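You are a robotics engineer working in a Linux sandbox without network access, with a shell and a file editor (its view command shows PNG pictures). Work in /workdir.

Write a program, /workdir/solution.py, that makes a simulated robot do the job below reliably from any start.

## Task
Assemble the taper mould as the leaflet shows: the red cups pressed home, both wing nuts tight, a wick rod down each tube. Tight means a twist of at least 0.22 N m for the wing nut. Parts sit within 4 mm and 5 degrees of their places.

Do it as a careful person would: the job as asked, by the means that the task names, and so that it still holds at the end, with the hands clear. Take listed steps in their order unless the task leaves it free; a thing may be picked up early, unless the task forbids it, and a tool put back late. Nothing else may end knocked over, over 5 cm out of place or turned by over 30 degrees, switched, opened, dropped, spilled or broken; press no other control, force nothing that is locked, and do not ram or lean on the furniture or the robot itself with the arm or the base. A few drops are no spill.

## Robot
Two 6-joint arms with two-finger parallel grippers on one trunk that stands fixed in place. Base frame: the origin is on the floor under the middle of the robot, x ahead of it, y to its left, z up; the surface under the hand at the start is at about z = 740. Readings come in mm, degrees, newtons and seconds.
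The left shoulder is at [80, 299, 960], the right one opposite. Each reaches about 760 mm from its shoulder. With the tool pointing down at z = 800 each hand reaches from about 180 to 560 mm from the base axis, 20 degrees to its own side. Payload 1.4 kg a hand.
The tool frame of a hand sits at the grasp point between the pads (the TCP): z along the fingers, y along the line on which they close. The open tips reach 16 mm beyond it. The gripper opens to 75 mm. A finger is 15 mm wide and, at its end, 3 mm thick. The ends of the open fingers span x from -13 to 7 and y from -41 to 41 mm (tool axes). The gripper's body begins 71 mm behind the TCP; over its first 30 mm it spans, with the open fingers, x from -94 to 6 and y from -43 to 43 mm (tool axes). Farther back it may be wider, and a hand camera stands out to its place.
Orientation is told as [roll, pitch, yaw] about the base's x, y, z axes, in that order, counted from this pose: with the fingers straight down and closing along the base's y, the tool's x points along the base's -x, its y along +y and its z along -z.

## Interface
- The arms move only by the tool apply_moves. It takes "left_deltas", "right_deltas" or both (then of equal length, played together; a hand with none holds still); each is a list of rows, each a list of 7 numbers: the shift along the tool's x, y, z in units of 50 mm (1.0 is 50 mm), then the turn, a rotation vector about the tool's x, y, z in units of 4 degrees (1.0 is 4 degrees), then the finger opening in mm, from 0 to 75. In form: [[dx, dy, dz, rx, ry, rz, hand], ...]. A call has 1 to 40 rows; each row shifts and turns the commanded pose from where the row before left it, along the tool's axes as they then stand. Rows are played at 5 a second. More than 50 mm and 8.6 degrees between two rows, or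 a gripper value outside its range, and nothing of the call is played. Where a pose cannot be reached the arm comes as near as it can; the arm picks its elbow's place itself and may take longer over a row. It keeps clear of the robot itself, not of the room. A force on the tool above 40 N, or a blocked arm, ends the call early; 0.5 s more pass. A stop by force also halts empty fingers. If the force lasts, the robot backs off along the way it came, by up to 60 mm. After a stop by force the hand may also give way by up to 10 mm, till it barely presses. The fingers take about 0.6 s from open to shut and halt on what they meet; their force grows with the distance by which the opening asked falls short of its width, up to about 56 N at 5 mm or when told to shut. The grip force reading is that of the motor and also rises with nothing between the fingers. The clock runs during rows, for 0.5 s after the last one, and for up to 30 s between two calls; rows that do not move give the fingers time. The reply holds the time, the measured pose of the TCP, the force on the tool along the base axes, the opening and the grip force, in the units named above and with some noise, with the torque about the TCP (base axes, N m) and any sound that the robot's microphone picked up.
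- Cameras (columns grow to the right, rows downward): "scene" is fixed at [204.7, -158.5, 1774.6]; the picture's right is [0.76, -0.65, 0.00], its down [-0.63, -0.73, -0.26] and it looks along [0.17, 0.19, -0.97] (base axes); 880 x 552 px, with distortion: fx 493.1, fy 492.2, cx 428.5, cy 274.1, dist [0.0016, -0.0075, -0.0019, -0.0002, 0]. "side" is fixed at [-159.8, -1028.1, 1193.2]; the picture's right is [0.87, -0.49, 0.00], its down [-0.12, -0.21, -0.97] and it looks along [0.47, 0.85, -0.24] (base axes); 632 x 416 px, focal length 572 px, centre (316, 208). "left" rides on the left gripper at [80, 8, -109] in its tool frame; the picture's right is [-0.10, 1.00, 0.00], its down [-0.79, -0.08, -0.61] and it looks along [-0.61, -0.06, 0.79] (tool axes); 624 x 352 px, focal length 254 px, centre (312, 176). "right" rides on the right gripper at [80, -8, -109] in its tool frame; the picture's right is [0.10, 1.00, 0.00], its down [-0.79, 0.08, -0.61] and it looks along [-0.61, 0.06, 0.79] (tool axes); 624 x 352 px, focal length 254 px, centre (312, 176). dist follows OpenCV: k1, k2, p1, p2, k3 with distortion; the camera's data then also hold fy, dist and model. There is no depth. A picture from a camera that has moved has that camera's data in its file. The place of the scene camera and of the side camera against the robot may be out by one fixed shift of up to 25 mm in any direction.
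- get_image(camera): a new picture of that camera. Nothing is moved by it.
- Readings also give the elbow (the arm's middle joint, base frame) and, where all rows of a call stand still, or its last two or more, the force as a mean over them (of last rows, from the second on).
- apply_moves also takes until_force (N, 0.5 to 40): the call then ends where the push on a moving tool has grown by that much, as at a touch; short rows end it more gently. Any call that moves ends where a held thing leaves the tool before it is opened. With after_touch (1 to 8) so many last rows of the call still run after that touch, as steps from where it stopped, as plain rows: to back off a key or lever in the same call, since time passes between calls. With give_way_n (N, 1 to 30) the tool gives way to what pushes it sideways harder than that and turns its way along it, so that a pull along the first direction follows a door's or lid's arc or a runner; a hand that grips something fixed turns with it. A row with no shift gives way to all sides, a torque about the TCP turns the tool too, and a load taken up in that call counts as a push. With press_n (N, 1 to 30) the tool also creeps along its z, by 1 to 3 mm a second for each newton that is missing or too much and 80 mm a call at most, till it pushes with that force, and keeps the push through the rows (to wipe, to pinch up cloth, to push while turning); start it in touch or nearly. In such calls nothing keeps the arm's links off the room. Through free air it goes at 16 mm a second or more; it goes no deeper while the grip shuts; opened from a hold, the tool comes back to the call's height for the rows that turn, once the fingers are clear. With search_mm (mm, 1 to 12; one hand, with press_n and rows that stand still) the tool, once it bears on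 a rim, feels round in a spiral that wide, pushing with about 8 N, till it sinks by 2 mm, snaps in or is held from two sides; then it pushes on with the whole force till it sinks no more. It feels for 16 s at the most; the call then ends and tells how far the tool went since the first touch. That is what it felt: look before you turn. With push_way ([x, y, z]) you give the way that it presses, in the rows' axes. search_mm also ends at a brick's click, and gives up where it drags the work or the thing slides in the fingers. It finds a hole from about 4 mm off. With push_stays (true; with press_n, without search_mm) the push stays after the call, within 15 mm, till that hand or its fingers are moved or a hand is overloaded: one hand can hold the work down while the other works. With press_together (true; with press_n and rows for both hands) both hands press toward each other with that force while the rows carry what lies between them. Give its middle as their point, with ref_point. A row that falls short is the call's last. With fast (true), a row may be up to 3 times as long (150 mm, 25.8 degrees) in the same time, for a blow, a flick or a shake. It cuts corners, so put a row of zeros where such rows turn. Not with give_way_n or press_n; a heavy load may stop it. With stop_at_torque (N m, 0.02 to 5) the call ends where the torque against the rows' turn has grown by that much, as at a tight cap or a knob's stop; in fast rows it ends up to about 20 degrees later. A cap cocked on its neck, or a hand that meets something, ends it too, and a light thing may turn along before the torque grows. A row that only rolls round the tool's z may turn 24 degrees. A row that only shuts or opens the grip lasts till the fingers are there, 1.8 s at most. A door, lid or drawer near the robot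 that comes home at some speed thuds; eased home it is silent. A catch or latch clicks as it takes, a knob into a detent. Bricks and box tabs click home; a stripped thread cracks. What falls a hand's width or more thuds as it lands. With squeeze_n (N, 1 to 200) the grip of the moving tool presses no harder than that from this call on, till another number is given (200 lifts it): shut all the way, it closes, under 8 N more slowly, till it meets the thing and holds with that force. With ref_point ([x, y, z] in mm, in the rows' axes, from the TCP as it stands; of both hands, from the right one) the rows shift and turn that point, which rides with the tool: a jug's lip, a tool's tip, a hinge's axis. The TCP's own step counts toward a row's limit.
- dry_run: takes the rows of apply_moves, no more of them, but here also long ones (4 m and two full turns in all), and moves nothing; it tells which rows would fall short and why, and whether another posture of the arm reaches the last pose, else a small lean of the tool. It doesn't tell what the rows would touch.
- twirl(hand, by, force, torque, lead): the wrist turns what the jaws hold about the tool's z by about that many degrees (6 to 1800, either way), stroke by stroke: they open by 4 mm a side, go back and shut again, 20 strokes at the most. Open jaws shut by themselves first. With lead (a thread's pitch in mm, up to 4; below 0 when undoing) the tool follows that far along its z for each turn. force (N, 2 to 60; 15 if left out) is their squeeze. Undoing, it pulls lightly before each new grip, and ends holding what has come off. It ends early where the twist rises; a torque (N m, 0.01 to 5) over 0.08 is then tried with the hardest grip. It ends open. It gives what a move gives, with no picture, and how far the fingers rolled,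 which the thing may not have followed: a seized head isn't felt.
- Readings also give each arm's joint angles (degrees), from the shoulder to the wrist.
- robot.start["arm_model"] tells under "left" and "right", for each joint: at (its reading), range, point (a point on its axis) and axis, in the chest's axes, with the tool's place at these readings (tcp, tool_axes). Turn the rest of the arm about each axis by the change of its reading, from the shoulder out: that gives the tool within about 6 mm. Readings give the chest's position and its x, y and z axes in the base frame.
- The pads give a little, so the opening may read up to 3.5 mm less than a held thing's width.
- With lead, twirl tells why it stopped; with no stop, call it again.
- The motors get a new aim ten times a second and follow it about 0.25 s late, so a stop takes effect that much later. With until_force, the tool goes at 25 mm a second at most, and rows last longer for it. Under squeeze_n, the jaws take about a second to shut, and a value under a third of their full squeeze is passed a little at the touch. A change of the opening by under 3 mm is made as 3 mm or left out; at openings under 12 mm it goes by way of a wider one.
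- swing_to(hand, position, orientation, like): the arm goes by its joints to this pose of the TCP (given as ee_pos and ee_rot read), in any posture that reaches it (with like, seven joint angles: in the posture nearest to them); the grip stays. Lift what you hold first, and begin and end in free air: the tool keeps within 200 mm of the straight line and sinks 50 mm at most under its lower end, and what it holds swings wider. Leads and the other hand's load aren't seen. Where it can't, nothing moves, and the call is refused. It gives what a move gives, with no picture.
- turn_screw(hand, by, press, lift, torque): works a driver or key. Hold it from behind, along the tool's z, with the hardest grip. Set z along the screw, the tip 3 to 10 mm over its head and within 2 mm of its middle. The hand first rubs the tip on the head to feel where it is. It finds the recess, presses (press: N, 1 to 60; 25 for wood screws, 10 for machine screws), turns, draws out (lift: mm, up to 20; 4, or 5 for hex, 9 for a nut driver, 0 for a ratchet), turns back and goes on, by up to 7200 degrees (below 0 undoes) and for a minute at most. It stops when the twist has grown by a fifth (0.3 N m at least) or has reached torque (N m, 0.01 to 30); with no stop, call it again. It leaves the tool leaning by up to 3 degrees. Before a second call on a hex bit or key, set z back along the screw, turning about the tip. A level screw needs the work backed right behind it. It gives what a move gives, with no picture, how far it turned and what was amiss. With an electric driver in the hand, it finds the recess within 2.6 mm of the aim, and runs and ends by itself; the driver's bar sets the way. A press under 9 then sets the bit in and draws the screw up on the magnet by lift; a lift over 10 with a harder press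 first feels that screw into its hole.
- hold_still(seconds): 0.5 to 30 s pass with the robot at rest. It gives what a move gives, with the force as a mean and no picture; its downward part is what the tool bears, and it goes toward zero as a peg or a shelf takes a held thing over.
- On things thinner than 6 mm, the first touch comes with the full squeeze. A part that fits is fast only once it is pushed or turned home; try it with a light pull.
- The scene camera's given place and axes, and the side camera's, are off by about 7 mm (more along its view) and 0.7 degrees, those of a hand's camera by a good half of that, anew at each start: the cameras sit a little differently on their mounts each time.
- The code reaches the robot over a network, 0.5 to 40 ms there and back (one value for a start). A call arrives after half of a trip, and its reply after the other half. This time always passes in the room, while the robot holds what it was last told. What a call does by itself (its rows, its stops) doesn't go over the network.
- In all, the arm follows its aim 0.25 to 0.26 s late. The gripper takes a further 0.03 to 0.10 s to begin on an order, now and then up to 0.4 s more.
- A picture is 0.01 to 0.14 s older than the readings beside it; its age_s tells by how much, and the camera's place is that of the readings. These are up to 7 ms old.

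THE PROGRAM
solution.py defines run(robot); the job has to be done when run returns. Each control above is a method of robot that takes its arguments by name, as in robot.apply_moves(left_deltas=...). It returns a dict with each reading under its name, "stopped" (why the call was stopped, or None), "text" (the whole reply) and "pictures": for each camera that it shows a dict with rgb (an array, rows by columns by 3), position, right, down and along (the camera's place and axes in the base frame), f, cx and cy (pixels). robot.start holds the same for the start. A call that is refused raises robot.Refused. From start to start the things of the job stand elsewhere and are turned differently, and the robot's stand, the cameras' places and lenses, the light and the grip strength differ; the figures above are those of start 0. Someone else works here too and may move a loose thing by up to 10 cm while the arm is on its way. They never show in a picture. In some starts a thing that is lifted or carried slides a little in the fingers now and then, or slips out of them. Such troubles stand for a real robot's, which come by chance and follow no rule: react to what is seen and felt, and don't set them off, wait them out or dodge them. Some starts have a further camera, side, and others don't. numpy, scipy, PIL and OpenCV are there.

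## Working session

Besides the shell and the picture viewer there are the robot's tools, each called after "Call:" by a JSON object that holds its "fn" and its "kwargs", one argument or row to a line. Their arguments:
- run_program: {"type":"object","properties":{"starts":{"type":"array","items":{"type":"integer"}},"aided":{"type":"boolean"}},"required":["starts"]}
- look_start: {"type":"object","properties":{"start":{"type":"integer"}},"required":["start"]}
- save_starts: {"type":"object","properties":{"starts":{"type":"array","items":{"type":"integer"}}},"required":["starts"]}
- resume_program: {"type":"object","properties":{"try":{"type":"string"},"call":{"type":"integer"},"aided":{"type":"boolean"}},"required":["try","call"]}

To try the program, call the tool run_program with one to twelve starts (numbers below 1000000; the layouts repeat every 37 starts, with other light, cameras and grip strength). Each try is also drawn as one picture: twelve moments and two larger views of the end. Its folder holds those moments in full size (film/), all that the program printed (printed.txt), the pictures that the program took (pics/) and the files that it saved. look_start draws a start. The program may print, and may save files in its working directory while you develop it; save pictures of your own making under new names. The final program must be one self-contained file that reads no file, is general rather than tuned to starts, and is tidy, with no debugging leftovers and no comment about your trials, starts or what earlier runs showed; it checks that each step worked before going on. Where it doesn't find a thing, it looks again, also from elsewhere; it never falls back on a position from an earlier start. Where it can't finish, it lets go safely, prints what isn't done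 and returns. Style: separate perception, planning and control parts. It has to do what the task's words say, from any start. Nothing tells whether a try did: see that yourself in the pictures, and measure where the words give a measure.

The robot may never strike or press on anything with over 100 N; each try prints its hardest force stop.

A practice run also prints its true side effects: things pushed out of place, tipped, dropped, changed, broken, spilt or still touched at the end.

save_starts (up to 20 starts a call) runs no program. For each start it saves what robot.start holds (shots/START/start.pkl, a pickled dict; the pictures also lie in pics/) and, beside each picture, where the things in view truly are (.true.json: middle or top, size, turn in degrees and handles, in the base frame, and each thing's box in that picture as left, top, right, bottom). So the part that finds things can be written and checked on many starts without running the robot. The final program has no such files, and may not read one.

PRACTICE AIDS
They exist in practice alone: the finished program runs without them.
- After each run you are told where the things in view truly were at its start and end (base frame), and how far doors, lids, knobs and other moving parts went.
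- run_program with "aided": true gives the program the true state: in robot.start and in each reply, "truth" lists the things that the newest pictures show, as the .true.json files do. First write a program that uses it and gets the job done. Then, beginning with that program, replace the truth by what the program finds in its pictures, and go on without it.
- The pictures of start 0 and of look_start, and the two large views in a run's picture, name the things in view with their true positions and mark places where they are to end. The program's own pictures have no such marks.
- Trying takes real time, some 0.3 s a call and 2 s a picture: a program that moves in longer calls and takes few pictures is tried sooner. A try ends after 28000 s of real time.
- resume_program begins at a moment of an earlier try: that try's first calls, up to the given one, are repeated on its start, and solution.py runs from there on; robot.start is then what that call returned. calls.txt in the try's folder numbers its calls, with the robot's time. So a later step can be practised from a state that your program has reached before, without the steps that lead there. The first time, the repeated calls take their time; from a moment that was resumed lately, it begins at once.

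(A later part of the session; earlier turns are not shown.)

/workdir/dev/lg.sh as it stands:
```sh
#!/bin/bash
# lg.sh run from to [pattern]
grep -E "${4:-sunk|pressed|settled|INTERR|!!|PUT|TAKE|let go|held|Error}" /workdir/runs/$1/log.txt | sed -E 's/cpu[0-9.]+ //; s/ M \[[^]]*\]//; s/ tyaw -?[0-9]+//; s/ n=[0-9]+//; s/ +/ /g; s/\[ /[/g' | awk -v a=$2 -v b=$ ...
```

```bash
cd /workdir/dev; cat src/n_hand.py
```

```text
# ======================================================================================================
# Control: handling parts
# ======================================================================================================

SQUEEZE = {CUP: 5, TUBE: 25, PLATE: 45, NUT: 25, ROD: 20}
# A part is lowered in stages: the height over its place that is aimed at, and the one that shows that it is past a rim.
STAGES = {CUP: ((0, 5),), TUBE: ((5, 9), (-3, 3)), PLATE: ((15, 20), (-3, 3.5)), NUT: ((-2, 5),),
          ROD: ((88, 93), (-3, 3 + ROD_FALL))}
STIRS = (0, 2.0, 3.0, 4.5, 6.0)
PUSHES = (22, 28, 33, 38, 43)  # N, as reckoned from the joints' stiffness
SLID = {CUP: 6.0, TUBE: 4.5, PLATE: 3.0, NUT: 1.0, ROD: 5.0}  # the least shift in the fingers that a picture can tell
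TUBE_SLIDE = 30.0  # how far a tube may slide along its length in the fingers
HOPELESS = 5  # the number of failures at which a grip is given up
FINGERTIPS = (0, 0, 10)
PARKED = np.array([65, -10, 0, 0, 0, 0]) * DEG


class Hand:
    """An arm at work: it travels, looks, takes parts and puts them down."""

    def __init__(self, arm, workspace, planner):
        self.arm, self.workspace, self.planner = arm, workspace, planner
        self.part = self.grip = self.place = None
        self.parked, self.failures = False, 0

    def slide(self, goal, speed=10.0):
        check(self.arm.follow(self.arm.line(goal), speed))

    def rise(self, height, speed=12.0):
        self.slide(shifted(self.arm.tool, height * EZ), speed)

    @property
    def leeway(self):
        """How far the held part may stick out beyond where it is thought to be."""
        return TUBE_SLIDE * (self.part.kind is TUBE)

    def load(self):
        """The points that the held part may take up, in the tool's frame."""
        if not self.part:
            return np.zeros((0, 3))
        points = self.part.kind.wires
        return carry(invert(self.grip), points * (1, 1, 1 + self.leeway / abs(points[:, 2]).max()))

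    def travel(self, joints, opening=None):
        arm = self.arm
        if not arm.command_known:
            arm.anchor()
        width = max(arm.width, opening or 0)
        path = route(arm.model, arm.joints, joints, width, self.load(), self.planner.obstacles())
        self.parked = False
        check(arm.follow(path, 26 if self.part else 34, opening))

    def hover(self, tool, height, opening=None):
        self.travel(raised(self.arm.model.solve(tool)[0], np.array(height)), opening)

    def park(self):
        if not self.parked:
            self.travel(PARKED * (SIDES[self.arm.side], 1, 1, 1, 1, 1))
            self.parked = True

    def observe(self):
        """Takes a picture and learns from it where the arm, what it holds and the other parts are."""
        arm = self.arm
        for _ in range(2):
            view = arm.picture()
            if self.part:
                self.follow_part(view)
                view.hide([carry(arm.tool @ invert(self.grip), piece) for piece in self.part.kind.pieces], 8)
            unhidden = view.free.copy()
            view.hide(self.workspace.pieces_in_mould(), 1)
            if arm.locate(view) and self.workspace.prepare(view, arm.side):
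                self.workspace.take_in(view)
                view = copy.copy(view)
                view.free = unhidden
                return view
            check(arm.rest(2))
        return None

    def follow_part(self, view):
        """Takes note if a view shows that the held part has moved in the fingers."""
        kind, frame = self.part.kind, invert(self.grip)
        if self.arm.width < 0.6 * widths(kind, self.grip) - 2:
            self.failures += 1
        fit = fit_held(view, self.arm.model.seat(), kind, frame, self.arm.width)
        view.held = fit
        if fit.share > 0.55 and norm(carry(fit.frame, kind.vertices) - carry(frame, kind.vertices)).max() > SLID[kind]:
            self.grip = invert(fit.frame)

    def watch(self):
        """Looks, and gives up the move under way if the held part has shifted too much for its plan."""
        grip = self.grip
        self.observe()
        change = difference(self.grip, grip)
        if norm(change[:3]) > 8 + self.leeway or norm(change[3:]) > 8 * DEG:
            raise Interrupted(f"the {self.part.kind.name} has shifted in the fingers")

    def hold(self, part, grip):
        self.part = self.workspace.held = part
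        self.grip, self.failures = grip, 0

    def listen(self):
        """A pop tells that a tube has drawn its cup out of the socket."""
        if self.arm.heard("pop"):
            for place, cup in self.workspace.mounted(CUP).items():
                cup.fast &= self.place not in (place, None)

    def recover(self):
        """Gets back into free air after a move that went wrong."""
        arm = self.arm
        arm.rest(5)
        self.failures += 1
        if self.part and arm.width < 1.2:
            self.part.frame = arm.tool @ invert(self.grip)
            self.workspace.disturb(self.part)
            self.workspace.lose(self.part)
            self.hold(None, None)
        if not self.part and arm.opening < arm.width - 1:
            arm.rest(opening=arm.width + 2 * RELEASE_ROOM)
        arm.follow(arm.line(shifted(arm.tool, 35 * EZ)), 12)
        self.listen()

    def shut(self, squeeze):
        """Shuts the fingers and gives their opening. A part that shifts between them may stop the first try."""
        if self.arm.rest(opening=0, squeeze_n=squeeze):
            check(self.arm.rest(4))
        return self.arm.width

    def grasp(self, plan):
        arm, part = self.arm, plan.part
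        for height in (75.0, 28.0)[part.place is not None:]:
            self.hover(plan.tool, height, plan.opening)
            view = self.observe()
            if part.place is not None:
                self.workspace.confirm(part, view)
            plan = self.planner.revised(plan)
        low = part.place is None and tip_clearance(plan.tool, plan.opening) < 2.5
        arm.settle(shifted(plan.tool, (9 if part.kind is NUT else 16) * EZ), FINGERTIPS, tolerance=1.0, tries=3)
        self.workspace.disturb(part)
        arm.sink(shifted(plan.tool, -(4 if low else 0 if stands(part, ROD) else 1) * EZ), FINGERTIPS, step=3.0)
        width = self.shut(SQUEEZE[part.kind])
        as_meant = -(10 if part.kind is CUP else 5) < width - widths(part.kind, plan.grip) < 4 and width > 1.2
        somehow = part.kind in (NUT, ROD) and not stands(part, ROD) and width > 6
        if not (as_meant or somehow):
            arm.rest(opening=plan.opening)
            part.checked = False
            if part.place is None:
                self.workspace.lose(part)
            raise Interrupted(f"the fingers shut to {width} mm on the {part.kind.name}")
        self.workspace.parts.remove(part)
        self.hold(part, displaced(plan.grip, plan.tool, arm.tool))
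        self.place, part.place, self.failures = part.place, None, 0 if as_meant else HOPELESS

    def take(self, plan):
        self.grasp(plan)
        self.observe()
        self.rise(lift_height(self.part))

    def let_go(self, place=None):
        arm, part = self.arm, self.part
        part.frame, part.views, part.place = arm.tool @ invert(self.grip), [], place
        part.checked, part.doubts = False, 0
        check(arm.rest(opening=max(widths(part.kind, self.grip), arm.width) + 2 * RELEASE_ROOM))
        self.workspace.parts.append(part)
        self.hold(None, None)
        return part

    def put_down(self, plan):
        self.hover(plan.goal @ self.grip, lift_height(Part(self.part.kind, plan.goal)))
        self.watch()
        self.arm.settle(shifted(plan.goal, 10 * EZ) @ self.grip, tolerance=1.5, tries=1)
        self.arm.sink(shifted(plan.goal, -2.5 * EZ) @ self.grip)
        self.planner.used_rests.append(plan.goal)
        part = self.let_go()
        self.workspace.disturb(part)
        part.frame = lowered(part.kind, levelled(part.kind, part.frame))
        self.rise(30)

    def foot(self):
        """The middle of the held part's lower end, in the tool's frame."""
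        return carry(invert(self.grip), self.part.kind.vertices[:, 2].min() * EZ)

    def aim(self, goal):
        """Brings the held part right above its place."""
        arm, height = self.arm, ENTRY[self.part.kind]
        self.hover(goal @ self.grip, height + 6 + self.leeway)
        self.watch()
        if self.leeway:
            self.slide(shifted(goal, (height + 4) * EZ) @ self.grip)
        for _ in range(2):
            arm.settle(shifted(goal, height * EZ) @ self.grip, self.foot())
            self.watch()
            if arm.miss(shifted(goal, height * EZ) @ self.grip, self.foot()) < 1.0:
                break

    def height_over(self, goal):
        """How much of the way down to a pose the held part still has to go, at its highest corner."""
        ends = self.part.kind.vertices * (1, 1, 0) * (self.part.kind is PLATE)
        return (carry(self.arm.tool @ invert(self.grip), ends) - carry(goal, ends))[:, 2].max()

    def stir(self, goal, radius):
        """Rubs the held part round on the rim that it bears on, so that it drops in."""
        angles = np.linspace(0, 3 * np.pi, 32)
        radii = radius * np.interp(angles, np.array([0, 0.4, 2.4, 3]) * np.pi, [0, 1, 1, 0])
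        steps = np.zeros((len(angles), 6))
        steps[:, :3] = radii[:, None] * heading(angles) + (self.height_over(goal) - 0.7) * EZ
        steps[:, 5] = (self.part.kind is PLATE) * radii * np.sin(2.5 * angles) / STUDS[1]
        self.arm.creep(nudged(goal, steps) @ self.grip, self.foot(), weight=1.6)

    def centre_flag(self, goal):
        """Brings the held rod's flag right over its tube, since one that slides in off the middle turns."""
        tool = shifted(goal, 11 * EZ) @ self.grip
        self.arm.sink(tool, self.foot(), 8.0)
        self.arm.settle(tool, FINGERTIPS, tolerance=1.0, tries=2)

    def lower_in(self, goal):
        """Lowers the held part into its place, and feels for the way wherever it sticks."""
        kind = self.part.kind
        for depth, limit in STAGES[kind]:
            if kind is ROD and depth < 0:
                self.centre_flag(goal)
            for radius in STIRS:
                if radius:
                    self.stir(goal, radius)
                self.arm.sink(shifted(goal, depth * EZ) @ self.grip, self.foot(), 4.0 if kind is ROD else 2.0)
                if self.height_over(goal) > limit and radius > 2 and kind in (CUP, TUBE):
                    check(self.arm.push(2.5 * radius, self.foot()))
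                if self.height_over(goal) < limit:
                    break
            else:
                raise Interrupted(f"the {kind.name} doesn't go in")
        self.observe()
        askew = angle_between(axis_of(self.arm.tool @ invert(self.grip)), EZ) > 12 * DEG
        if askew or self.height_over(goal) > STAGES[kind][-1][1] + 1.5:
            raise Interrupted(f"the {kind.name} has given way in the fingers")

    def press_home(self, cup):
        """Pushes the held cup, or the tube in it, down with growing force till the cup snaps in."""
        self.shut(45)
        for force in PUSHES:
            stopped = cup.fast or self.arm.push(force, self.foot(), aslant=0.3)
            cup.fast |= self.arm.heard("snap")
            if stopped:
                break

    def holds_back(self, goal):
        """Whether the held part stays in its place under a light pull."""
        self.arm.creep(shifted(goal, np.array([[2], [4], [6], [8]]) * EZ) @ self.grip, self.foot())
        height = self.height_over(goal)
        self.arm.sink(goal @ self.grip, self.foot())
        return height < 3.5

    def leave(self, goal, place):
        """Lets go of a part that is in its place, and checks that it stays there."""
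        part = self.let_go(place)
        part.frame = goal
        self.rise(30)
        self.listen()
        self.workspace.confirm(part, self.observe())

    def insert(self, plan):
        self.place = plan.place
        self.aim(plan.goal)
        self.arm.heard("snap")
        self.lower_in(plan.goal)
        self.listen()
        if self.part.kind in (CUP, TUBE):
            cup = self.workspace.mounted(CUP)[plan.place] if self.part.kind is TUBE else self.part
            cup.fast |= self.arm.heard("snap")
            if not cup.fast and slant(self.arm.tool) < 35 * DEG:
                self.press_home(cup)
        if self.part.kind is ROD:
            self.part.fast = plan.for_good
        self.planner.used_rests = []
        self.leave(plan.goal, plan.place)

    def press(self, plan, cup):
        """Grips a cup that sits in its socket, or the tube in it, and presses it home.

        One that doesn't snap under the hardest push may have been home already.
        """
        goal, place = plan.part.frame, cup.place
        self.grasp(plan)
        self.press_home(cup)
        cup.fast = cup.fast or (self.height_over(goal) < 2.5 and (self.part is not cup or self.holds_back(goal)))
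        if not cup.fast:
            raise Interrupted("the cup doesn't go home")
        self.leave(goal, place)
```

```bash
cd /workdir/dev; W=200 ./lg.sh 028_start123 40 200 '.' | head -150
```

```text
 43 70 LOOK FAILED
 45 74 LOSE tube [37. 201.5 794. ] tilt 0 err [0. -0.5 0. ] ttilt 0
 45 74 look8 r 222/362 s37 m[-0.4 -0.8 0.4]
 50 79 LOOK FAILED
 50 79 checkpoint 50
 50 79 planned 0.3
 50 79 TAKE right cup [-103. 38.5 768.2] tilt 0 err [0. -0.5 0.2] ttilt 0 cost 0.3 slant 0 open 48
 52 82 look9 r 118/278 s7 m[-0.2 -0.5 0.3]
 52 82 revised cup [-102.9 39.7 768. ] tilt 0 err [0.1 0.7 -0. ] ttilt 0
 57 86 LOOK FAILED
 57 86 revised cup [-102.9 39.7 768. ] tilt 0 err [0.1 0.7 -0. ] ttilt 0
 60 92 settled [-0.7 -0.3 0.1] tcp [-104.5 38.8 799. ] sl 0 F [0.6 0.6 1. ] w 47.9 g 0
 61 96 sunk [-1.8 1.7 9.9] tcp [-105.4 40.7 791.9] sl 1 F [-0.7 -0.5 4. ] w 47.9 g 0
 63 100 LOSE cup [-102.9 39.7 768. ] tilt 0 err [8.1 -6.3 -2. ] ttilt 12
 63 100 INTERR Trying again: the fingers shut to 4.5 mm on the cup.
 65 103 checkpoint 65
 65 103 planned 0.4
 65 103 TAKE right cup [-133.8 156.7 767.9] tilt 0 err [0.2 -0.3 -0.1] ttilt 0 cost 0.4 slant 0 open 48
 70 108 LOOK FAILED
 70 108 revised cup [-133.8 156.7 767.9] tilt 0 err [0.2 -0.3 -0.1] ttilt 0
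 75 111 LOOK FAILED
 75 111 revised cup [-133.8 156.7 767.9] tilt 0 err [0.2 -0.3 -0.1] ttilt 0
 76 113 settled [0.5 -0.2 -1.2] tcp [-134.1 156.1 797.7] sl 0 F [1.2 1.5 0.3] w 47.6 g 0
 77 116 sunk [-1.9 3.6 7.6] tcp [-136.5 159.6 789.4] sl 1 F [-2. -1.3 2.4] w 47.6 g 0
 78 118 took tcp [-136. 163.1 790.3] sl 2 F [0. 1.8 2.1] w 29.4 g 3
 82 121 LOOK FAILED
 83 123 checkpoint 83
 83 123 PUT 0 cost 0.3 [0. -78. 782.] slant 12
 85 126 look10 r 132/215 s22 m[0.8 -0. 0.4] hf 60/91 s6 d[-0.9 -1. -0. 1.5 0.7 0.1] held cup [0.4 -76.7 795.4] tilt 1 err [-1.6 11.3 -3.6] ttilt 11
 89 135 settled [0.2 -0.1 0.5] tcp [-3.6 -81.5 820.7] sl 11 F [-2.4 -0.8 0.2] w 25.5 g 6
 90 135 look11 r 131/221 s33 m[1.6 -0.1 0.5] hf 52/91 s3 d[-0.6 -0.7 0.1 1.2 0.8 -0. ] held cup [1.1 -78.2 798.1] tilt 0 err [-3.9 9.8 -3.9] ttilt 11
 94 144 settled [-1.3 -0.8 -0.5] tcp [-4.9 -82. 819.7] sl 12 F [-0.9 -0.5 -0.3] w 25.5 g 6
 98 146 LOOK FAILED
 99 150 sunk [-0.8 0.1 5.3] tcp [-4.4 -81.3 810.5] sl 11 F [-3. -1.2 0. ] w 25.5 g 6
 100 158 stirred 2.0 4.4 tcp [-5.8 -82. 809.6] sl 11 F [-0.6 -0.5 -0.1] w 25.5 g 6
 101 160 sunk [1.2 2.7 4.5] tcp [-2.7 -78.7 809.6] sl 11 F [1.1 0.7 1.8] w 25.5 g 6
 102 160 look12 r 101/195 s17 m[1. -0. 0.5] hf 55/89 s5 d[-2.2 -0.6 -0.3 0.6 0.4 0. ] held cup [1.8 -75.4 787. ] tilt 0 err [-4.2 11.6 -4. ] ttilt 9
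 104 164 pushed 22 tcp [-3. -79.5 811. ] sl 11 F [-0.8 -0.5 0.5] w 19.9 g 44
 105 167 pushed 28 tcp [-4.1 -77.2 808.3] sl 11 F [-3.2 -1.1 0.1] w 19.9 g 44
 106 169 pushed 33 tcp [-7.6 -78.2 803.2] sl 12 F [-2.7 -1. -0.4] w 20.2 g 45
 107 172 pushed 38 tcp [-8.4 -77.6 803.7] sl 11 F [-1.3 1.1 -0.1] w 20.2 g 45
 108 174 !! stopped in row 8 (right hand): the arm was blocked; the commanded pose is now the measured one
 108 174 pushed 43 tcp [-10. -77.6 795. ] sl 12 F [-3.9 -1.4 4.4] w 20.2 g 45
 108 174 pressed tcp [-10. -77.6 795. ] sl 12 F [-3.9 -1.4 4.4] w 20.2 g 45
 109 175 let go cup [-6.9 -73.9 771.8] tilt 2 err [-7.9 5.1 -10.2] ttilt 1 tcp [-8.5 -75.7 785.1] sl 12 F [1.4 0.8 2.3] w 42.0 g 0
 111 176 look13 r 103/195 s6 m[0.3 -0.2 0. ]
 111 176 confirm cup yaw 45 ev 0.86 0.77 0.09 cup [0. -78. 782.] tilt 0 err [0. 0. 0.] ttilt 0
 111 176 checkpoint 111
 111 176 TAKE right cup [0. -78. 782.] tilt 0 err [0. 0. 0.] ttilt 0 cost 0.3 slant 0 open 48
 117 182 LOOK FAILED
 117 182 revised cup [0. -78. 782.] tilt 0 err [0. 0. 0.] ttilt 0
 118 184 settled [0.9 -0.3 0.6] tcp [-0. -78.7 813.6] sl 0 F [-0.4 -0.7 0. ] w 48.2 g 0
 119 187 sunk [0.7 -0.5 7.4] tcp [-0.2 -79. 803.4] sl 0 F [2.4 0.2 4.7] w 48.2 g 1
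 121 192 INTERR Trying again: the fingers shut to 4.5 mm on the cup.
 123 196 checkpoint 123
 128 202 LOOK FAILED
 128 202 inspected [0. -78. 782.]
 128 202 checkpoint 128
 133 206 LOOK FAILED
 133 206 inspected [0. -78. 782.]
 133 206 checkpoint 133
 138 213 LOOK FAILED
 138 213 inspected [0. -78. 782.]
 138 213 checkpoint 138
 143 218 LOOK FAILED
 143 218 inspected [0. -78. 782.]
 143 218 checkpoint 143
 148 226 LOOK FAILED
 148 226 inspected [0. -78. 782.]
 148 226 checkpoint 148
 153 231 LOOK FAILED
 153 231 inspected [0. -78. 782.]
 153 231 checkpoint 153
 158 237 LOOK FAILED
 158 237 inspected [0. -78. 782.]
 158 237 checkpoint 158
 163 242 LOOK FAILED
 163 242 inspected [0. -78. 782.]
 163 242 checkpoint 163
 168 247 LOOK FAILED
 168 247 inspected [0. -78. 782.]
 168 247 checkpoint 168
 173 252 LOOK FAILED
 173 252 inspected [0. -78. 782.]
 173 252 checkpoint 173
 178 255 LOOK FAILED
 178 255 inspected [0. -78. 782.]
 178 255 checkpoint 178
 183 258 LOOK FAILED
 183 258 inspected [0. -78. 782.]
 183 258 checkpoint 183
 188 265 LOOK FAILED
 188 265 inspected [0. -78. 782.]
 188 265 checkpoint 188
 193 271 LOOK FAILED
 193 271 inspected [0. -78. 782.]
 193 271 checkpoint 193
 198 279 LOOK FAILED
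 198 279 inspected [0. -78. 782.]
 198 279 checkpoint 198
```

```bash
cd /workdir/dev; cat src/m_arm.py; cat src/g_workspace.py
```

```text
# ======================================================================================================
# Control: one arm
# ======================================================================================================

JOINT_STIFFNESS = np.array([80, 80, 80, 10, 10, 10]) * 1e3
JOINT_DRAG = np.array([0.25, 0.7, 0.6, 0.45, 0.42, 0.44]) * DEG
MOST_BIAS, END_MARGIN, MOST_MISS = 1.2 * DEG, 1.0 * DEG, 12.0
ROWS_PER_CALL = 40
ROW_UNITS = np.repeat([50, 4 * DEG], 3)
ROW_GRAIN = np.repeat([0.1, 0.01 * DEG], 3)  # rows in whole steps of this are followed exactly
SHAKE = JOINT_DRAG * (1.6, 1, -1, 1, 1, 1)
PULSE = np.array([0.25, 0.5, 0.7, 0.85, 1, 1, 0.75, 0.5, 0.25, 0])


def check(stopped):
    if stopped:
        raise Interrupted(stopped)


def within_row_limits(start, commands):
    """The joint vectors, with further ones between those that lie too far apart for one row."""
    while True:
        starts = np.r_[start[None], commands[:-1]]
        steps = difference(forward(commands), forward(starts))
        counts = np.maximum(norm(steps[:, :3]) / 48, norm(steps[:, 3:]) / (8.4 * DEG)).astype(int) + 1
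        if counts.max() == 1:
            return commands
        commands = np.concatenate([np.linspace(a, b, count + 1)[1:] for a, b, count in zip(starts, commands, counts)])


class Arm:
    """Moves one arm by its joints, keeps track of what it was last told, and learns where it truly is."""

    def __init__(self, robot, side, board, random):
        self.robot, self.side, self.random, self.sounds = robot, side, random, ""
        self._read(robot.start)
        self.command, self.command_known = self.joints, False
        self.opening, self.bias = WIDE_OPEN, np.zeros(6)
        picture = robot.start["pictures"][side]
        seat = invert(shoulder_frame(side) @ forward(self.joints)) @ View(picture).camera
        self.model = ArmModel(invert(board) @ shoulder_frame(side), seat)

    def _read(self, reply):
        def reading(name):
            return np.array(reply[f"{self.side}_{name}"], float)

        joints = read_joints(self.side, reading("joint angles"))
        reported = invert(shoulder_frame(self.side)) @ read_pose(reading("ee_pos"), reading("ee_rot"))
        weights = 1 / np.r_[np.full(3, 0.12), np.full(3, 0.08 * DEG)]
        slopes, gap = jacobian(joints) * weights[:, None], difference(reported, forward(joints)) * weights
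        self.joints = joints + np.linalg.solve(slopes.T @ slopes + np.eye(6) / (0.07 * DEG) ** 2, slopes.T @ gap)
        self.force, self.moment = reading("wrist_force"), reading("moment")
        self.width, self.grip_force, self.reply = float(reading("gripper_width")), reading("finger_force"), reply
        self.sounds += " ".join(line for line in reply["text"].splitlines() if line.startswith("heard"))

    @property
    def play_sides(self):
        return np.tanh((self.command - self.joints) / (0.15 * DEG))

    @property
    def tool(self):
        return self.model.tool(self.joints, self.play_sides)

    def within_range(self, joints):
        """The nearest joint readings at which no joint, as read or as it truly stands, is at its end."""
        errors = self.model.joint_errors(joints, 0.0)
        return np.clip(joints, JOINT_LOW + END_MARGIN - errors.clip(max=0), JOINT_HIGH - END_MARGIN - errors.clip(0))

    def play(self, commands, opening=None, **options):
        """Plays one row for each commanded joint vector. Gives the reason if the robot stopped it early."""
        self.opening = self.opening if opening is None else float(np.clip(opening, 0, WIDE_OPEN))
        commands = within_row_limits(self.command, self.within_range(np.array(commands)))
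        for first in range(0, len(commands), ROWS_PER_CALL):
            rows, frame = [], forward(self.command)
            for goal in forward(commands[first:first + ROWS_PER_CALL]):
                step = (difference(invert(frame) @ goal, np.eye(4)) / ROW_GRAIN).round() * ROW_GRAIN
                frame = frame @ nudged(np.eye(4), step)
                rows.append([*(step / ROW_UNITS).tolist(), self.opening])
            try:
                self._read(self.robot.apply_moves(**{f"{self.side}_deltas": rows}, **options))
            except self.robot.Refused as refusal:
                return str(refusal)
            self.command = inverse(frame)[0]
            if self.reply["stopped"]:
                self.command, self.command_known = self.joints, False
                return self.reply["stopped"]
            if "out of reach" in self.reply["text"]:
                self.command, self.command_known = self.joints + self.bias, False
        return None

    def rest(self, rows=1, opening=None, **options):
        return self.play([self.command] * rows, opening, **options)

    def anchor(self):
        """Tells the robot the present pose outright, so that the rows start from a known one. In free air only."""
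        frame = shoulder_frame(self.side) @ forward(self.joints)
        joints = self.joints
        try:
            self._read(self.robot.swing_to(hand=self.side, position=pos(frame).tolist(),
                                           orientation=pose_angles(frame).tolist()))
        except self.robot.Refused:
            return
        self.command, self.command_known = joints, not self.reply["stopped"]

    def paced(self, path, speed):
        """Rows along a path of joint vectors, eased at both ends, at about this many mm for each row."""
        path = np.r_[self.command[None], path]
        frames = forward(path)
        steps = difference(frames[1:], frames[:-1])
        lengths = np.max([norm(steps[:, :3]), 290 * norm(steps[:, 3:]), 290 * abs(np.diff(path, axis=0)).max(1)], 0)
        run = np.r_[0, np.cumsum(lengths + 1e-6)]
        count = int(run[-1] / speed) + 2
        pace = np.minimum(1, np.minimum(np.arange(count) + 1, count - np.arange(count)) / 2.5)
        stations = np.cumsum(pace) / pace.sum() * run[-1]
        return np.stack([np.interp(stations, run, column) for column in path.T], 1)

    def follow(self, path, speed=30.0, opening=None, **options):
        """Moves along a path of joint readings, leading each joint by what its friction holds it back."""
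        path = np.r_[self.joints[None], path]
        lead, leads = self.command - self.joints - self.bias, []
        for step in np.diff(path, axis=0):
            lead = np.clip(lead + 3 * step, -JOINT_DRAG, JOINT_DRAG)
            leads.append(lead)
        return self.play(self.paced(path[1:] + self.bias + leads, speed), opening, **options)

    def shake(self, path, rocking=SHAKE):
        """Rocks the joints as they go along a path, less and less at its end, so that friction leaves them there."""
        swings = np.r_[np.full(len(path) - 1, 1.6), np.linspace(1.6, 0.6, 7), 0]
        path = np.r_[path, [path[-1]] * 7]
        return self.play(path + (swings * (-1.0) ** np.arange(len(swings))[::-1])[:, None] * rocking)

    def creep(self, tools, point=(0, 0, 0), weight=0.0):
        """Shakes along poses near the present one. The first joint, whose play is the worst, stays where it is.

        The others make up for it at a point that rides with the tool, and bear down on it with a weight (N).
        Gives the readings that they aimed at.
        """
        joints = self.model.solve(tools)[0]
        slopes = jacobian(self.joints, point) * np.repeat([1, 40], 3)[:, None]
        lack = joints[:, 0] - self.joints[0] - self.model.values[ArmModel.PLAY][0] * self.play_sides[0]
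        joints[:, 1:] += lack[:, None] * np.linalg.lstsq(slopes[:, 1:], slopes[:, 0], rcond=None)[0]
        commands = np.c_[np.full(len(joints), self.command[0]), (joints + self.bias)[:, 1:]]
        check(self.shake(commands + self.yielding(-weight * EZ, point), SHAKE * (np.arange(6) > 0)))
        return joints[-1]

    def miss(self, goal, point):
        return norm((carry(self.tool, point) - carry(goal, point)) * (1, 1, 0.5))

    def settle(self, goal, point=(0, 0, 0), tolerance=0.6, tries=4):
        """Brings a point that rides with the tool to its place at the goal pose."""
        for attempt in range(tries):
            aimed = self.model.solve(goal)[0]
            if attempt == 0 and abs(aimed[0] - self.joints[0]) > 0.25 * DEG:
                check(self.shake((aimed + self.bias)[None]))
            else:
                aimed = self.creep(goal[None], point)
            if self.miss(goal, point) > MOST_MISS:
                raise Interrupted("something is in the hand's way")
            self.bias[1:] += (aimed - self.joints)[1:] * (0.6 if attempt == 0 else 0.4)
            self.bias = np.clip(self.bias, -MOST_BIAS, MOST_BIAS)
            if self.miss(goal, point) < tolerance:
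                break

    def sink(self, goal, point=(0, 0, 0), step=2.5):
        """Creeps straight down to a pose."""
        height = max(pos(self.tool)[2] - pos(goal)[2], 0)
        heights = np.linspace(height, 0, int(height / step) + 2)[1:]
        self.creep(shifted(goal, heights[:, None] * EZ), point)

    def line(self, goal):
        """The joint readings along a straight way of the tool, as far as the arm can follow it."""
        step = difference(goal, self.tool)
        count = int(max(norm(step[:3]), 290 * norm(step[3:])) / 8) + 1
        path, stretch = self.model.solve(blend(self.tool, goal, np.arange(count + 1) / count))
        possible = (self.within_range(path) == path).all(1) & (stretch > 0)
        return path[1:max(np.argmin(np.r_[True, possible[1:], False]), 2)]

    def yielding(self, force, point):
        """How far the command has to lead the joints for a point that rides with the tool to exert this force."""
        return force @ rot(self.model.shoulder()) @ jacobian(self.joints, point)[:3] / JOINT_STIFFNESS

    def push(self, force, point, aslant=0.0):
        """Pushes down with a point of the tool for a moment; a little outward too, where that spares the wrist.

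        Gives the reason if the robot stopped the push.
        """
        shoulder = self.model.shoulder()
        lever = carry(self.tool, point) - carry(shoulder, chain(self.joints)[0][3])
        outward = unit((pos(self.tool) - pos(shoulder)) * (1, 1, 0))
        way = np.clip(lever @ outward / -lever[2], 0, aslant) * outward - EZ
        return self.play(self.command + PULSE[:, None] * self.yielding(force * way, point))

    def heard(self, sound):
        """Whether a sound came since it was last asked for."""
        came, self.sounds = sound in self.sounds, self.sounds.replace(sound, "")
        return came

    def picture(self):
        """A view of the hand's camera, with the hand itself hidden, placed by what is known of the arm."""
        picture = self.robot.get_image(camera=self.side)["pictures"][self.side]
        view = View(picture)
        if self.width > WIDE_OPEN - 1 and len(self.model.seat_sightings) < 6:
            fit = locate_seat(picture, self.model.nominal_seat)
            if fit.share > 0.6:
                self.model.learn_seat(fit.frame, fit.information)
        view.camera = self.model.seat()
        view.hide(finger_pieces(self.width), 5)
        view.hide(HAND_BODY, 16)
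        view.camera = self.model.camera(self.joints, self.play_sides)
        return view

    def locate(self, view):
        """Finds from the board where the camera of the latest view truly was. Tells whether that is known well."""
        doubt = self.model.camera_doubt(self.joints, self.play_sides)
        fit = locate_camera(view, doubt, self.random)
        view.fit = fit
        if fit.surprise > 60 or fit.found < 0.45 * fit.sought - 8:
            return False
        if fit.found < 50:
            return np.trace(doubt[:3, :3]) < 1.5 ** 2
        self.model.learn(self.joints, self.play_sides, fit.frame, fit.information)
        view.camera = fit.frame
        return True
# ======================================================================================================
# Perception: what is known of the table
# ======================================================================================================

SEATED = 0.6  # the share of its outline that a rod or a nut shows at least when it sits right
MOST_ROD_TURN = 3.5 * DEG


class Interrupted(Exception):
    """A step didn't go as planned."""


class Workspace:
    """The parts that lie about or sit in the mould, kept up to date from every picture."""

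    def __init__(self, board, random):
        self.random, self.platform = random, carry(invert(board), PLATFORM)
        self.parts, self.held, self.leaflet, self.views, self.mat_colours = [], None, None, [], {}
        self.lost = {kind: MAT_TOP * EZ for kind in KINDS}  # where to begin a search that is due
        self.sought = None  # the kind that is being searched for

    def loose(self, kind):
        return [part for part in self.parts if part.kind is kind and part.place is None]

    def mounted(self, kind):
        return {part.place: part for part in self.parts if part.kind is kind and part.place is not None}

    def slack(self):
        return [part for part in self.parts if part.slack]

    def free_places(self, kind):
        return [place for place in range(kind.count) if place not in self.mounted(kind)]

    def missing(self, kind):
        return sum(part.kind is kind and not part.doubtful for part in self.parts + [self.held] if part) < kind.count

    def lose(self, part):
        self.lost[part.kind] = part.middle
        if part in self.parts:
            self.parts.remove(part)

    def pieces(self, but=None):
        return [piece for part in self.parts if part is not but for piece in part.pieces]

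    def pieces_in_mould(self):
        return [piece for part in self.parts if part.place is not None for piece in part.pieces]

    def screens(self, but=None):
        return np.r_[FIXED_SCREENS, bounds(self.pieces(but), -1)]

    def prepare(self, view, camera):
        """Readies a view for judging colours. Tells whether that worked."""
        colour = mat_colour(view)
        view.mat_colour = self.mat_colours[camera] = self.mat_colours.get(camera) if colour is None else colour
        if view.mat_colour is not None and self.leaflet is None:
            self.leaflet = find_leaflet(view)
        view.hide((self.leaflet or []) + [self.platform], 4)
        return view.mat_colour is not None

    def disturb(self, part):
        """Forgets the pictures so far, as a part may have moved since."""
        self.views, part.views, part.sharp = [], [], False

    def take_in(self, view):
        """Drops the parts that a new view belies, and adds those that it shows besides."""
        self.views = self.views[-15:] + [view]
        for part in [part for part in self.parts if part.place is None]:
            share, quality = evidence(view, part, self.screens(part))
            if share > 0.5 and quality < 0.5 and outline_share(view, part, self.screens(part)) > 0.36:
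                quality = 0.5
            closest = all(view.scale(part.middle) > 1.2 * other.scale(part.middle) for other in part.views)
            if share > 0.6 and quality < (0.5 if closest else 0.4 if view.scale(part.middle) > 1.1 else 0.15):
                self.lose(part)
            elif share > 0.5 and quality > 0.4:
                self._add_view(part, view)
        self._find_mounted(view)
        self._consider(Part(PLATE, resting_plate()), view)
        for frame in standing_rods(view):
            self._consider(Part(ROD, frame), view)
        for kind in KINDS:
            if self._expects(kind):
                self._seek(kind, view)
        for frame in standing_tubes(view):
            self._consider(Part(TUBE, frame), view)

    def _expects(self, kind):
        """Whether a further part of a kind may lie about. One that seems to be known may yet prove a mistake."""
        held = self.held is not None and self.held.kind is kind
        return self.missing(kind) if kind is PLATE else len(self.mounted(kind)) + held < kind.count

    def _seek(self, kind, view):
        tried, area = [], SEARCH_AREA if kind is self.sought else WORK_AREA
        for _ in range(10):
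            known = self.pieces() + POSTS + [BASE, BLOCK] * (kind in (TUBE, PLATE))
            fresh = [pixel for pixel in blobs(view, kind, known, area) if all(norm(pixel - old) > 3 for old in tried)]
            if not fresh:
                return
            tried.append(fresh[0])
            frame = search_pose(kind, [view], pos(view.camera), view.ray(fresh[0]), self.screens(), self.random)
            self._consider(Part(kind, frame), view)

    def _consider(self, part, view):
        if not self._expects(part.kind) or any(norm(other.middle - part.middle) < 20 for other in self.parts):
            return
        share, quality = evidence(view, part, self.screens())
        if share > 0.35 and quality > 0.5:
            for other in self.views:
                share, quality = evidence(other, part, self.screens())
                if other is view or (share > 0.5 and quality > 0.4):
                    self._add_view(part, other)
            turn_top_up(part)
            self.parts.append(part)

    @staticmethod
    def _add_view(part, view):
        """Keeps the three views that tell most: close ones, and those from other sides."""
        left, part.views, part.sharp = part.views + [view], [], False
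        while left and len(part.views) < 3:
            def worth(candidate):
                apart = [angle_between(pos(candidate.camera) - part.middle, pos(kept.camera) - part.middle)
                         for kept in part.views]
                return candidate.scale(part.middle) * (0.4 + min(apart + [0.6]))
            part.views.append(left.pop(int(np.argmax([worth(candidate) for candidate in left]))))

    def _shown_in_place(self, part, view):
        """How much of a mounted part a view should show, and how well its colour and its outline do show there.

        Takes note of how a nut or a rod is turned, and how high a nut stands.
        """
        screens = self.screens(part)
        if part.kind in (NUT, ROD) and view.shows(part.middle):
            heights = np.linspace(THREAD_END, THREAD_START, 4) if part.kind is NUT else pos(part.frame)[2:]
            yaw, height = grid(np.arange(0, 180, 5) * DEG, heights)
            frames = pose(about(EZ, yaw), np.c_[0 * yaw, 0 * yaw + part.frame[1, 3], height])
            best = frames[np.argsort(-Patch(view, part.kind, part.middle, screens).scores(frames))[:12]]
            fit = fit_part(Part(part.kind, part.frame, [view]), best, spread((0.6, 0.6, 1.5), (1, 1, 5)), screens)
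            height = np.clip(pos(fit.frame)[2], heights[0], heights[-1])
            part.frame = pose(about(EZ, yaw_of(fit.frame)), (0, part.frame[1, 3], height))
        return *evidence(view, part, screens), outline_share(view, part, screens)

    def confirm(self, part, view):
        """Checks in a view that a part sits in its place, and that the flag of a rod stands crosswise."""
        part.checked = False
        share, quality, outline = (0, 0, 0) if view is None else self._shown_in_place(part, view)
        if share > 0.3:
            if quality < 0.2 and outline < 0.3:
                self.lose(part)
                raise Interrupted(f"the {part.kind.name} isn't in its place")
            turned = part.kind is ROD and part.fast and abs(np.sin(yaw_of(part.frame))) > np.sin(MOST_ROD_TURN)
            perched = part.kind is ROD or (part.kind is NUT and pos(part.frame)[2] > THREAD_START - 3)
            part.checked = not (turned or (perched and outline < SEATED))
            part.doubts = 0 if part.checked else part.doubts + 1

    def _find_mounted(self, view):
        """Looks in their places for missing parts of the kind whose turn it is."""
        for kind in [kind for kind in ORDER if self.free_places(kind)][:1]:
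            for place in self.free_places(kind):
                part = Part(kind, PLACES[kind][place], place=place, checked=True)
                if (self.missing(kind) or kind is ROD) and view.shows(part.middle) and view.scale(part.middle) > 0.7:
                    if min(self._shown_in_place(part, view)) > 0.55:
                        self.parts.append(part)

    def sharpen(self, part):
        """Finds a loose part's pose as well as its views allow."""
        kind, screens, before = part.kind, self.screens(part), part.frame
        if part.sharp or not part.views or part not in self.parts:
            return
        if stands(part, ROD):
            starts, doubt = [pose(swing(axis_of(before), EZ) @ rot(before), pos(before))], spread(2, (0.2, 0.2, 10))
        else:
            starts = [before] if stands(part, TUBE) or kind is PLATE else self._likely_poses(part, screens)
            resting = unrest(kind, starts[0]) < {NUT: 0, ROD: 3.5}.get(kind, 9) * DEG
            starts = [lowered(kind, levelled(kind, starts[0]))] if resting else starts
            doubt = spread((3, 3, 0.3), (0.2, 0.2, 8)) if resting else spread((2, 2, 1.5), 8)
        if kind is TUBE and not stands(part, TUBE):
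            starts = [fit_lying_tube(part, starts + [before], screens)]
        fit = fit_part(part, [aligned(kind, start, before) for start in starts], doubt, screens)
        part.frame, part.sharp, part.clarity = aligned(kind, fit.frame, before), True, fit.found / max(fit.sought, 30)
        if kind is CUP:
            turn_top_up(part)
        self.parts = [other for other in self.parts
                      if other is part or other not in self.loose(kind) or other.overlap(part) < 0.3]

    def clearest(self, kind):
        """The loose parts of a kind, their poses sharpened. Of too many, the least clear ones are left out."""
        for part in self.loose(kind):
            self.sharpen(part)
        return sorted(self.loose(kind), key=lambda part: -part.clarity)[:len(self.free_places(kind))]

    def _likely_poses(self, part, screens):
        """The pose that suits the colours best; for a nut, also the best one for each way that it can rest."""
        eye = pos(part.views[0].camera)
        return [search_pose(part.kind, part.views, eye, part.middle - eye, screens, self.random, rests)
                for rests in [None] + [NUT.rests[:1], NUT.rests[1:2], NUT.rests[2:]] * (part.kind is NUT)]
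```

```bash
cd /workdir/dev; cat harness.py; ls ../runs/028_start123 ../runs/028_start123/pics | head -40; grep -c "LOOK FAILED" ../runs/02[3-8]*/log.txt
```

```text
"""dev harness: logging, checkpoints, truth comparison"""
import gzip,sys,pickle,time,os,traceback,functools
sys.path.insert(0,'/workdir/dev')
import importlib.util,shutil
if not os.path.exists('mould.py') and os.getcwd()!='/workdir': shutil.copy('/workdir/dev/mould.py','mould_used.py')
import mould
from mould import *
cv2.setNumThreads(1)
np.set_printoptions(precision=1,suppress=True,linewidth=220)
NAME={'cup':CUP,'tube':TUBE,'nut':NUT,'rod':ROD,'plate':PLATE}
KN={k.name:k for k in KINDS}
Kind.__reduce__=lambda self:(kind_named,(self.name,))
def kind_named(n): return KN[n]
class St: cap=3000; calls=0; t=0; truth=[]; base=None; log=None; rec=[]; nv=0; job=None
def log(*a):
    if St.log is None: St.log=open('log.txt','w')
    print(f'{St.calls:4d} {St.t:4.0f}',*a,file=St.log,flush=True)
class Spy:
    def __init__(s,r): s.r=r; s.start=r.start; s.Refused=r.Refused; s.note(r.start)
    def note(s,rep):
        St.t=rep.get('t',St.t) or St.t
        T=rep.get('truth')
        if T is not None and St.base is not None:
            T=T['things'] if isinstance(T,dict) else T
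            St.truth=[(next((k for n,k in NAME.items() if n in t['name']),None),np.array(t['centre'])-St.base,t['yaw'],t['tilt']) for t in T]
    def __getattr__(s,n):
        if n=='r': raise AttributeError
        f=getattr(s.r,n)
        def g(**k):
            rep=f(**k); St.calls+=1; s.note(rep)
            snd=[l for l in rep['text'].split('\n') if l.startswith('heard')]
            snd+=[l[:150] for l in rep['text'].split('\n') if 'reach' in l or 'short' in l]
            if St.t>St.cap: raise RuntimeError('time cap')
            if snd or rep.get('stopped'): log('   !!',rep.get('stopped') or '',*snd)
            return rep
        return g
    def __reduce__(s): return (int,(0,))
def centre(kind,frame): V=kind.vertices; return carry(frame,(V.min(0)+V.max(0))/2)
def vs_truth(kind,frame):
    c=centre(kind,frame); L=[t for t in St.truth if t[0] is kind]
    s=f'{kind.name.split()[-1]} {c} tilt {angle_between(axis_of(frame),EZ)/DEG:.0f}'
    if L:
        t=min(L,key=lambda t:norm(t[1]-c))
        if norm(t[1]-c)<40: s+=f' err {c-t[1]} ttilt {t[3]} tyaw {t[2]:.0f}'
    return s
def state(a):
    return f'tcp {pos(a.tool)} sl {slant(a.tool)/DEG:.0f} F {a.force} M {(a.moment*100).round().astype(int)} w {a.width} g {a.grip_force:.0f}'
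def safe(f,*a,**k):
    try: f(*a,**k)
    except Exception as e: log('LOGERR',repr(e))
def wrap(cls,name,after=None,before=None):
    if not hasattr(cls,name): return
    f=getattr(cls,name)
    @functools.wraps(f)
    def g(self,*a,**k):
        if before: safe(before,self,*a,**k)
        t0=time.process_time(); r=f(self,*a,**k); St.cpu=time.process_time()-t0
        if after: safe(after,self,r,*a,**k)
        return r
    setattr(cls,name,g)
def held(h): return ' held '+vs_truth(h.part.kind,h.arm.tool@invert(h.grip)) if h.part else ''
def after_observe(h,v,*a,**k):
    if v is None: log('  LOOK FAILED'); return
    f=getattr(v,'fit',None); s=f'  look{St.nv} {h.arm.side[0]} '+(f'{f.found}/{f.sought} s{f.surprise:.0f} m{pos(v.camera@invert(h.arm.model.seat()))-pos(h.arm.tool)}' if f else '')+f' cpu{St.cpu:.1f}'
    if h.part and hasattr(v,'held'): s+=f' hf {v.held.found}/{v.held.sought} s{v.held.surprise:.0f} d{difference(v.held.frame,invert(h.grip))/[1,1,1,DEG,DEG,DEG]}'+held(h)
    log(s+' n='+''.join(str(len(h.workspace.loose(k))) for k in(CUP,TUBE,PLATE,NUT,ROD)))
    os.makedirs('views',exist_ok=True)
    w=copy.copy(v); w.likenesses={}; w.rgb=cv2.imencode('.png',v.rgb)[1]; w.free=cv2.imencode('.png',v.free)[1]
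    w.side,w.width,w.seat,w.tool,w.truth=h.arm.side,h.arm.width,h.arm.model.seat(),h.arm.tool,St.truth
    w.hold=(h.part.kind,h.grip) if h.part else None; w.parts=[(p.kind,p.frame,p.place) for p in h.workspace.parts]
    pickle.dump(w,open(f'views/{St.nv:03d}.pkl','wb')); St.nv+=1
def load_view(path):
    w=pickle.load(open(path,'rb')); w.rgb=cv2.imdecode(w.rgb,1); w.free=cv2.imdecode(w.free,0); return w
def after_play(a,r,*x,**k): St.rec.append((St.calls,St.t,a.side,a.command,a.joints,a.bias.copy(),a.force,a.moment,a.width,a.tool))
def checkpoint(job,*a,**k):
    if not St.ck: return
    os.makedirs('ck',exist_ok=True)
    for h in job.hands.values(): h.arm.reply={k:v for k,v in h.arm.reply.items() if k!='pictures'}
    with gzip.open(f'ck/{St.calls}.pkl','wb',compresslevel=1) as f: f.write(pickle.dumps((job,St.calls,St.base)))
    log('checkpoint',St.calls)
St.ck=True
View.__getstate__=lambda v:{**v.__dict__,'likenesses':{}}
def load_ck(path):
    b=open(path,'rb').read(); job,c,base=pickle.loads(gzip.decompress(b) if b[:2]==b'\x1f\x8b' else b); W=job.workspace
    if not hasattr(job.planner,'used_rests'):
        job.planner.used_rests=[]
        for h in job.hands.values(): h.place=None; h.failures=0; h.arm.sounds=''
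        for p in W.parts: p.fast=p.__dict__.get('tight',False) or (p.kind is CUP and p.place is not None)
    if not hasattr(W,'lost'): W.lost={}; W.held=next((h.part for h in job.hands.values() if h.part),None); job.unsurveyed=[]
    if not hasattr(W,'sought'): W.sought=None
    for p in W.parts:
        if 'checked' not in p.__dict__ and p.place is not None: p.checked=True; p.fast=p.fast or p.kind is ROD
    return job,c,base
def go(job,begin=False,kinds=ORDER):
    try:
        if begin: job.begin()
        done=all(job.mount(k) for k in kinds); job.end(); log('DONE' if done else 'NOT DONE'); print('done',done)
    except Exception as e:
        log(traceback.format_exc()); print(repr(e))
    inventory(job); finish()
def resume(robot,path):
    job,St.calls,St.base=load_ck(path); job.robot=Spy(robot)
    for h in job.hands.values(): h.arm.robot=job.robot
    return job
def finish(): pickle.dump(St.rec,open('rec.pkl','wb')); log('cpu',round(time.process_time()))
def install():
    wrap(Hand,'observe',after_observe); wrap(Arm,'play',after_play)
    wrap(Arm,'settle',lambda a,r,g,p=(0,0,0),**k:log('  settled',carry(a.tool,p)-carry(g,p),state(a)))
    wrap(Arm,'sink',lambda a,r,g,p=(0,0,0),*x,**k:log('  sunk',carry(a.tool,p)-carry(g,p),state(a)))
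    wrap(Hand,'grasp',lambda h,r,p:log(' took',state(h.arm)),lambda h,p:log('TAKE',p.side,vs_truth(p.part.kind,p.part.frame),f'cost {p.cost:.1f} slant {slant(p.tool)/DEG:.0f} open {p.opening:.0f}'))
    wrap(Planner,'revised',lambda P,r,p:log('  revised',vs_truth(p.part.kind,p.part.frame)))
    wrap(Planner,'plan_taking',lambda P,r,*a,**k:log(f'planned cpu{St.cpu:.1f} {r.cost:.1f}'))
    wrap(Planner,'plan_putting',lambda P,r,s,p,g,*a:log(f' PUT {r.place}{"" if r.for_good else "w"} cost {r.cost:.1f} cpu{St.cpu:.1f}',*( (pos(r.goal),f'slant {slant(r.goal@g)/DEG:.0f}') if r.goal is not None else ())))
    wrap(Planner,'plan_riddance',lambda P,r,s,p,g:log(f' RIDDANCE cost {r.cost:.1f}',pos(r.goal),f'slant {slant(r.goal@g)/DEG:.0f}'))
    wrap(Hand,'holds_back',lambda h,r,g:log('  holds back',r,state(h.arm)))
    wrap(Hand,'press_home',lambda h,r,*a,**k:log('  pressed',state(h.arm)))
    wrap(Hand,'stir',lambda h,r,g,rad:log('  stirred',rad,f'{h.height_over(g):.1f}',state(h.arm)))
    wrap(Job,'inspect',lambda j,r,p,*a,**k:log(' inspected',p))
    wrap(Workspace,'_shown_in_place',lambda W,r,p,v:log(f'  confirm {p.kind.name} yaw {yaw_of(p.frame)/DEG:.0f} ev '+' '.join('%.2f'%x for x in r),vs_truth(p.kind,p.frame)) if p in W.parts or min(r)>.4 else None)
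    wrap(Arm,'push',lambda a,r,f,*x,**k:log('  pushed',f,state(a)))
    def conf(W,r,p,v):
        if hasattr(p,'check'):
            (sh,q),f=p.check; log(f'  confirm {p.kind.name} yaw {yaw_of(f.frame)/DEG:.0f} ev {sh:.2f} {q:.2f} fit {f.found}/{f.sought} d{difference(f.frame,p.frame)/[1,1,1,DEG,DEG,DEG]}',vs_truth(p.kind,p.frame))
    wrap(Workspace,'lose',None,lambda W,p:log('  LOSE',vs_truth(p.kind,p.frame)))
    wrap(Job,'search',lambda j,r,k:log(' searched',k.name,'missing',j.workspace.missing(k)),lambda j,k:log('SEARCH',k.name))
    wrap(Planner,'plan_turning',lambda P,r,n:log(f'TURN {r.side} lean {r.lean/DEG:.0f} cost {r.cost:.1f}'))
    wrap(NutTurner,'stroke',lambda t,r,s:log('  stroke',r,f'roll {t.roll/DEG:.0f} yaw {yaw_of(t.nut.frame)/DEG:.0f}',vs_truth(NUT,t.nut.frame),f'tcpz {pos(t.arm.tool)[2]:.1f}'))
    wrap(NutTurner,'wrench',lambda t,r:log('  wrenched',r,state(t.arm)),lambda t:log('  wrench',state(t.arm)))
    wrap(Job,'step',lambda j,r,k:checkpoint(j)); wrap(Job,'recover',lambda j,r:checkpoint(j))
    mould.print=lambda *a:log('INTERR' if 'again' in str(a[0]) else 'SAYS',*a)
    wrap(Hand,'let_go',lambda h,r,*a,**k:log('  let go',vs_truth(r.kind,r.frame),state(h.arm)))
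def spy(robot):
    T=robot.start.get('truth')
    if T is not None:
        T=T['things'] if isinstance(T,dict) else T
        c=[t for t in T if t['name']=='guide plate'][0]['centre']; St.base=np.array([c[0]-127,c[1],0.])
    return Spy(robot)
def inventory(job):
    for p in job.workspace.parts: log('   *',p.place,vs_truth(p.kind,p.frame))
../runs/028_start123:
calls.txt
ck
film
film.png
log.txt
mould_used.py
pics
printed.txt
rec.pkl
solution.py
views

../runs/028_start123/pics:
000_left.json
000_left.png
000_right.json
000_right.png
000_scene.json
000_scene.png
000_side.json
000_side.png
001_scene.json
001_scene.png
007_scene.json
007_scene.png
009_left.json
009_left.png
012_left.json
012_left.png
015_left.json
015_left.png
017_left.json
017_left.png
020_left.json
020_left.png
022_left.json
022_left.png
025_left.json
025_left.png
../runs/023_start117/log.txt:2
../runs/024_start111/log.txt:0
../runs/024_start112/log.txt:0
../runs/024_start113/log.txt:0
../runs/024_start114/log.txt:0
../runs/024_start117/log.txt:0
../runs/024_start118/log.txt:0
../runs/024_start119/log.txt:0
../runs/024_start122/log.txt:0
../runs/024_start124/log.txt:0
../runs/024_start127/log.txt:0
../runs/024_start145/log.txt:0
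../runs/024_start146/log.txt:0
../runs/025_start111/log.txt:2
../runs/025_start112/log.txt:1
../runs/025_start113/log.txt:0
../runs/025_start114/log.txt:4
../runs/025_start117/log.txt:0
../runs/025_start118/log.txt:2
../runs/025_start119/log.txt:2
../runs/025_start122/log.txt:1
../runs/025_start124/log.txt:3
../runs/025_start127/log.txt:2
../runs/025_start145/log.txt:4
../runs/025_start146/log.txt:1
../runs/026_start112/log.txt:1
../runs/026_start113/log.txt:0
../runs/026_start114/log.txt:3
../runs/026_start115/log.txt:2
../runs/026_start116/log.txt:0
../runs/026_start118/log.txt:0
../runs/026_start119/log.txt:0
../runs/026_start124/log.txt:4
../runs/026_start135/log.txt:2
../runs/026_start136/log.txt:0
../runs/026_start143/log.txt:2
../runs/026_start144/log.txt:0
../runs/028_start120/log.txt:1
../runs/028_start123/log.txt:122
../runs/028_start126/log.txt:1
../runs/028_start128/log.txt:0
../runs/028_start129/log.txt:2
../runs/028_start130/log.txt:1
../runs/028_start131/log.txt:1
../runs/028_start133/log.txt:3
../runs/028_start134/log.txt:0
../runs/028_start137/log.txt:0
../runs/028_start138/log.txt:0
../runs/028_start139/log.txt:0
```

```bash
cd /workdir/dev; W=200 ./lg.sh 028_start123 0 45 '.' | head -50; ls ../runs/028_start123/pics | grep right.png | head -24 | tr '\n' ' '; cat > /tmp/m.py <<'EOF'
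import sys,glob,cv2,numpy as np
run=sys.argv[1]; pat=sys.argv[2]; a=int(sys.argv[3]); n=int(sys.argv[4])
fs=[f for f in sorted(glob.glob(f'/workdir/runs/{run}/pics/*{pat}.png'),key=lambda f:int(f.split('/')[-1].split('_')[0])) if int(f.split('/')[-1].split('_')[0])>=a][:n]
ims=[]
for f in fs:
    im=cv2.resize(cv2.imread(f),(624,352)); cv2.putText(im,f.split('/')[-1],(5,20),0,0.6,(0,255,255),2); ims.append(im)
while len(ims)%3: ims.append(ims[0]*0)
cv2.imwrite('/workdir/tmp/a.png',np.vstack([np.hstack(ims[i:i+3]) for i in range(0,len(ims),3)]))
EOF
cp /tmp/m.py pm.py; python3 pm.py 028_start123 right 0 12
```

```text
 8 13 look0 l 304/372 s1 m[0. 0. -0.]
 10 17 look1 l 203/222 s1 m[0.1 -0.1 0. ]
 12 23 look2 l 105/116 s0 m[-0. -0.1 0. ]
 14 27 look3 l 329/367 s3 m[-0. 0.1 0.2]
 16 30 look4 l 323/338 s2 m[0.2 -0.1 -0.2]
 18 34 look5 l 321/384 s3 m[-0.3 -0.1 -0.1]
 20 36 look6 l 234/302 s6 m[-0.6 -0.1 0. ]
 20 36 checkpoint 20
 23 45 look7 r 290/332 s24 m[0.1 -0. 0. ]
 28 51 LOOK FAILED
 33 59 LOOK FAILED
 38 65 LOOK FAILED
 43 70 LOOK FAILED
 45 74 LOSE tube [37. 201.5 794. ] tilt 0 err [0. -0.5 0. ] ttilt 0
 45 74 look8 r 222/362 s37 m[-0.4 -0.8 0.4]
000_right.png 029_right.png 032_right.png 034_right.png 038_right.png 040_right.png 044_right.png 046_right.png 050_right.png 052_right.png 056_right.png 058_right.png 060_right.png 064_right.png 066_right.png 068_right.png 082_right.png 084_right.png 088_right.png 090_right.png 096_right.png 098_right.png 103_right.png 109_right.png 
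```

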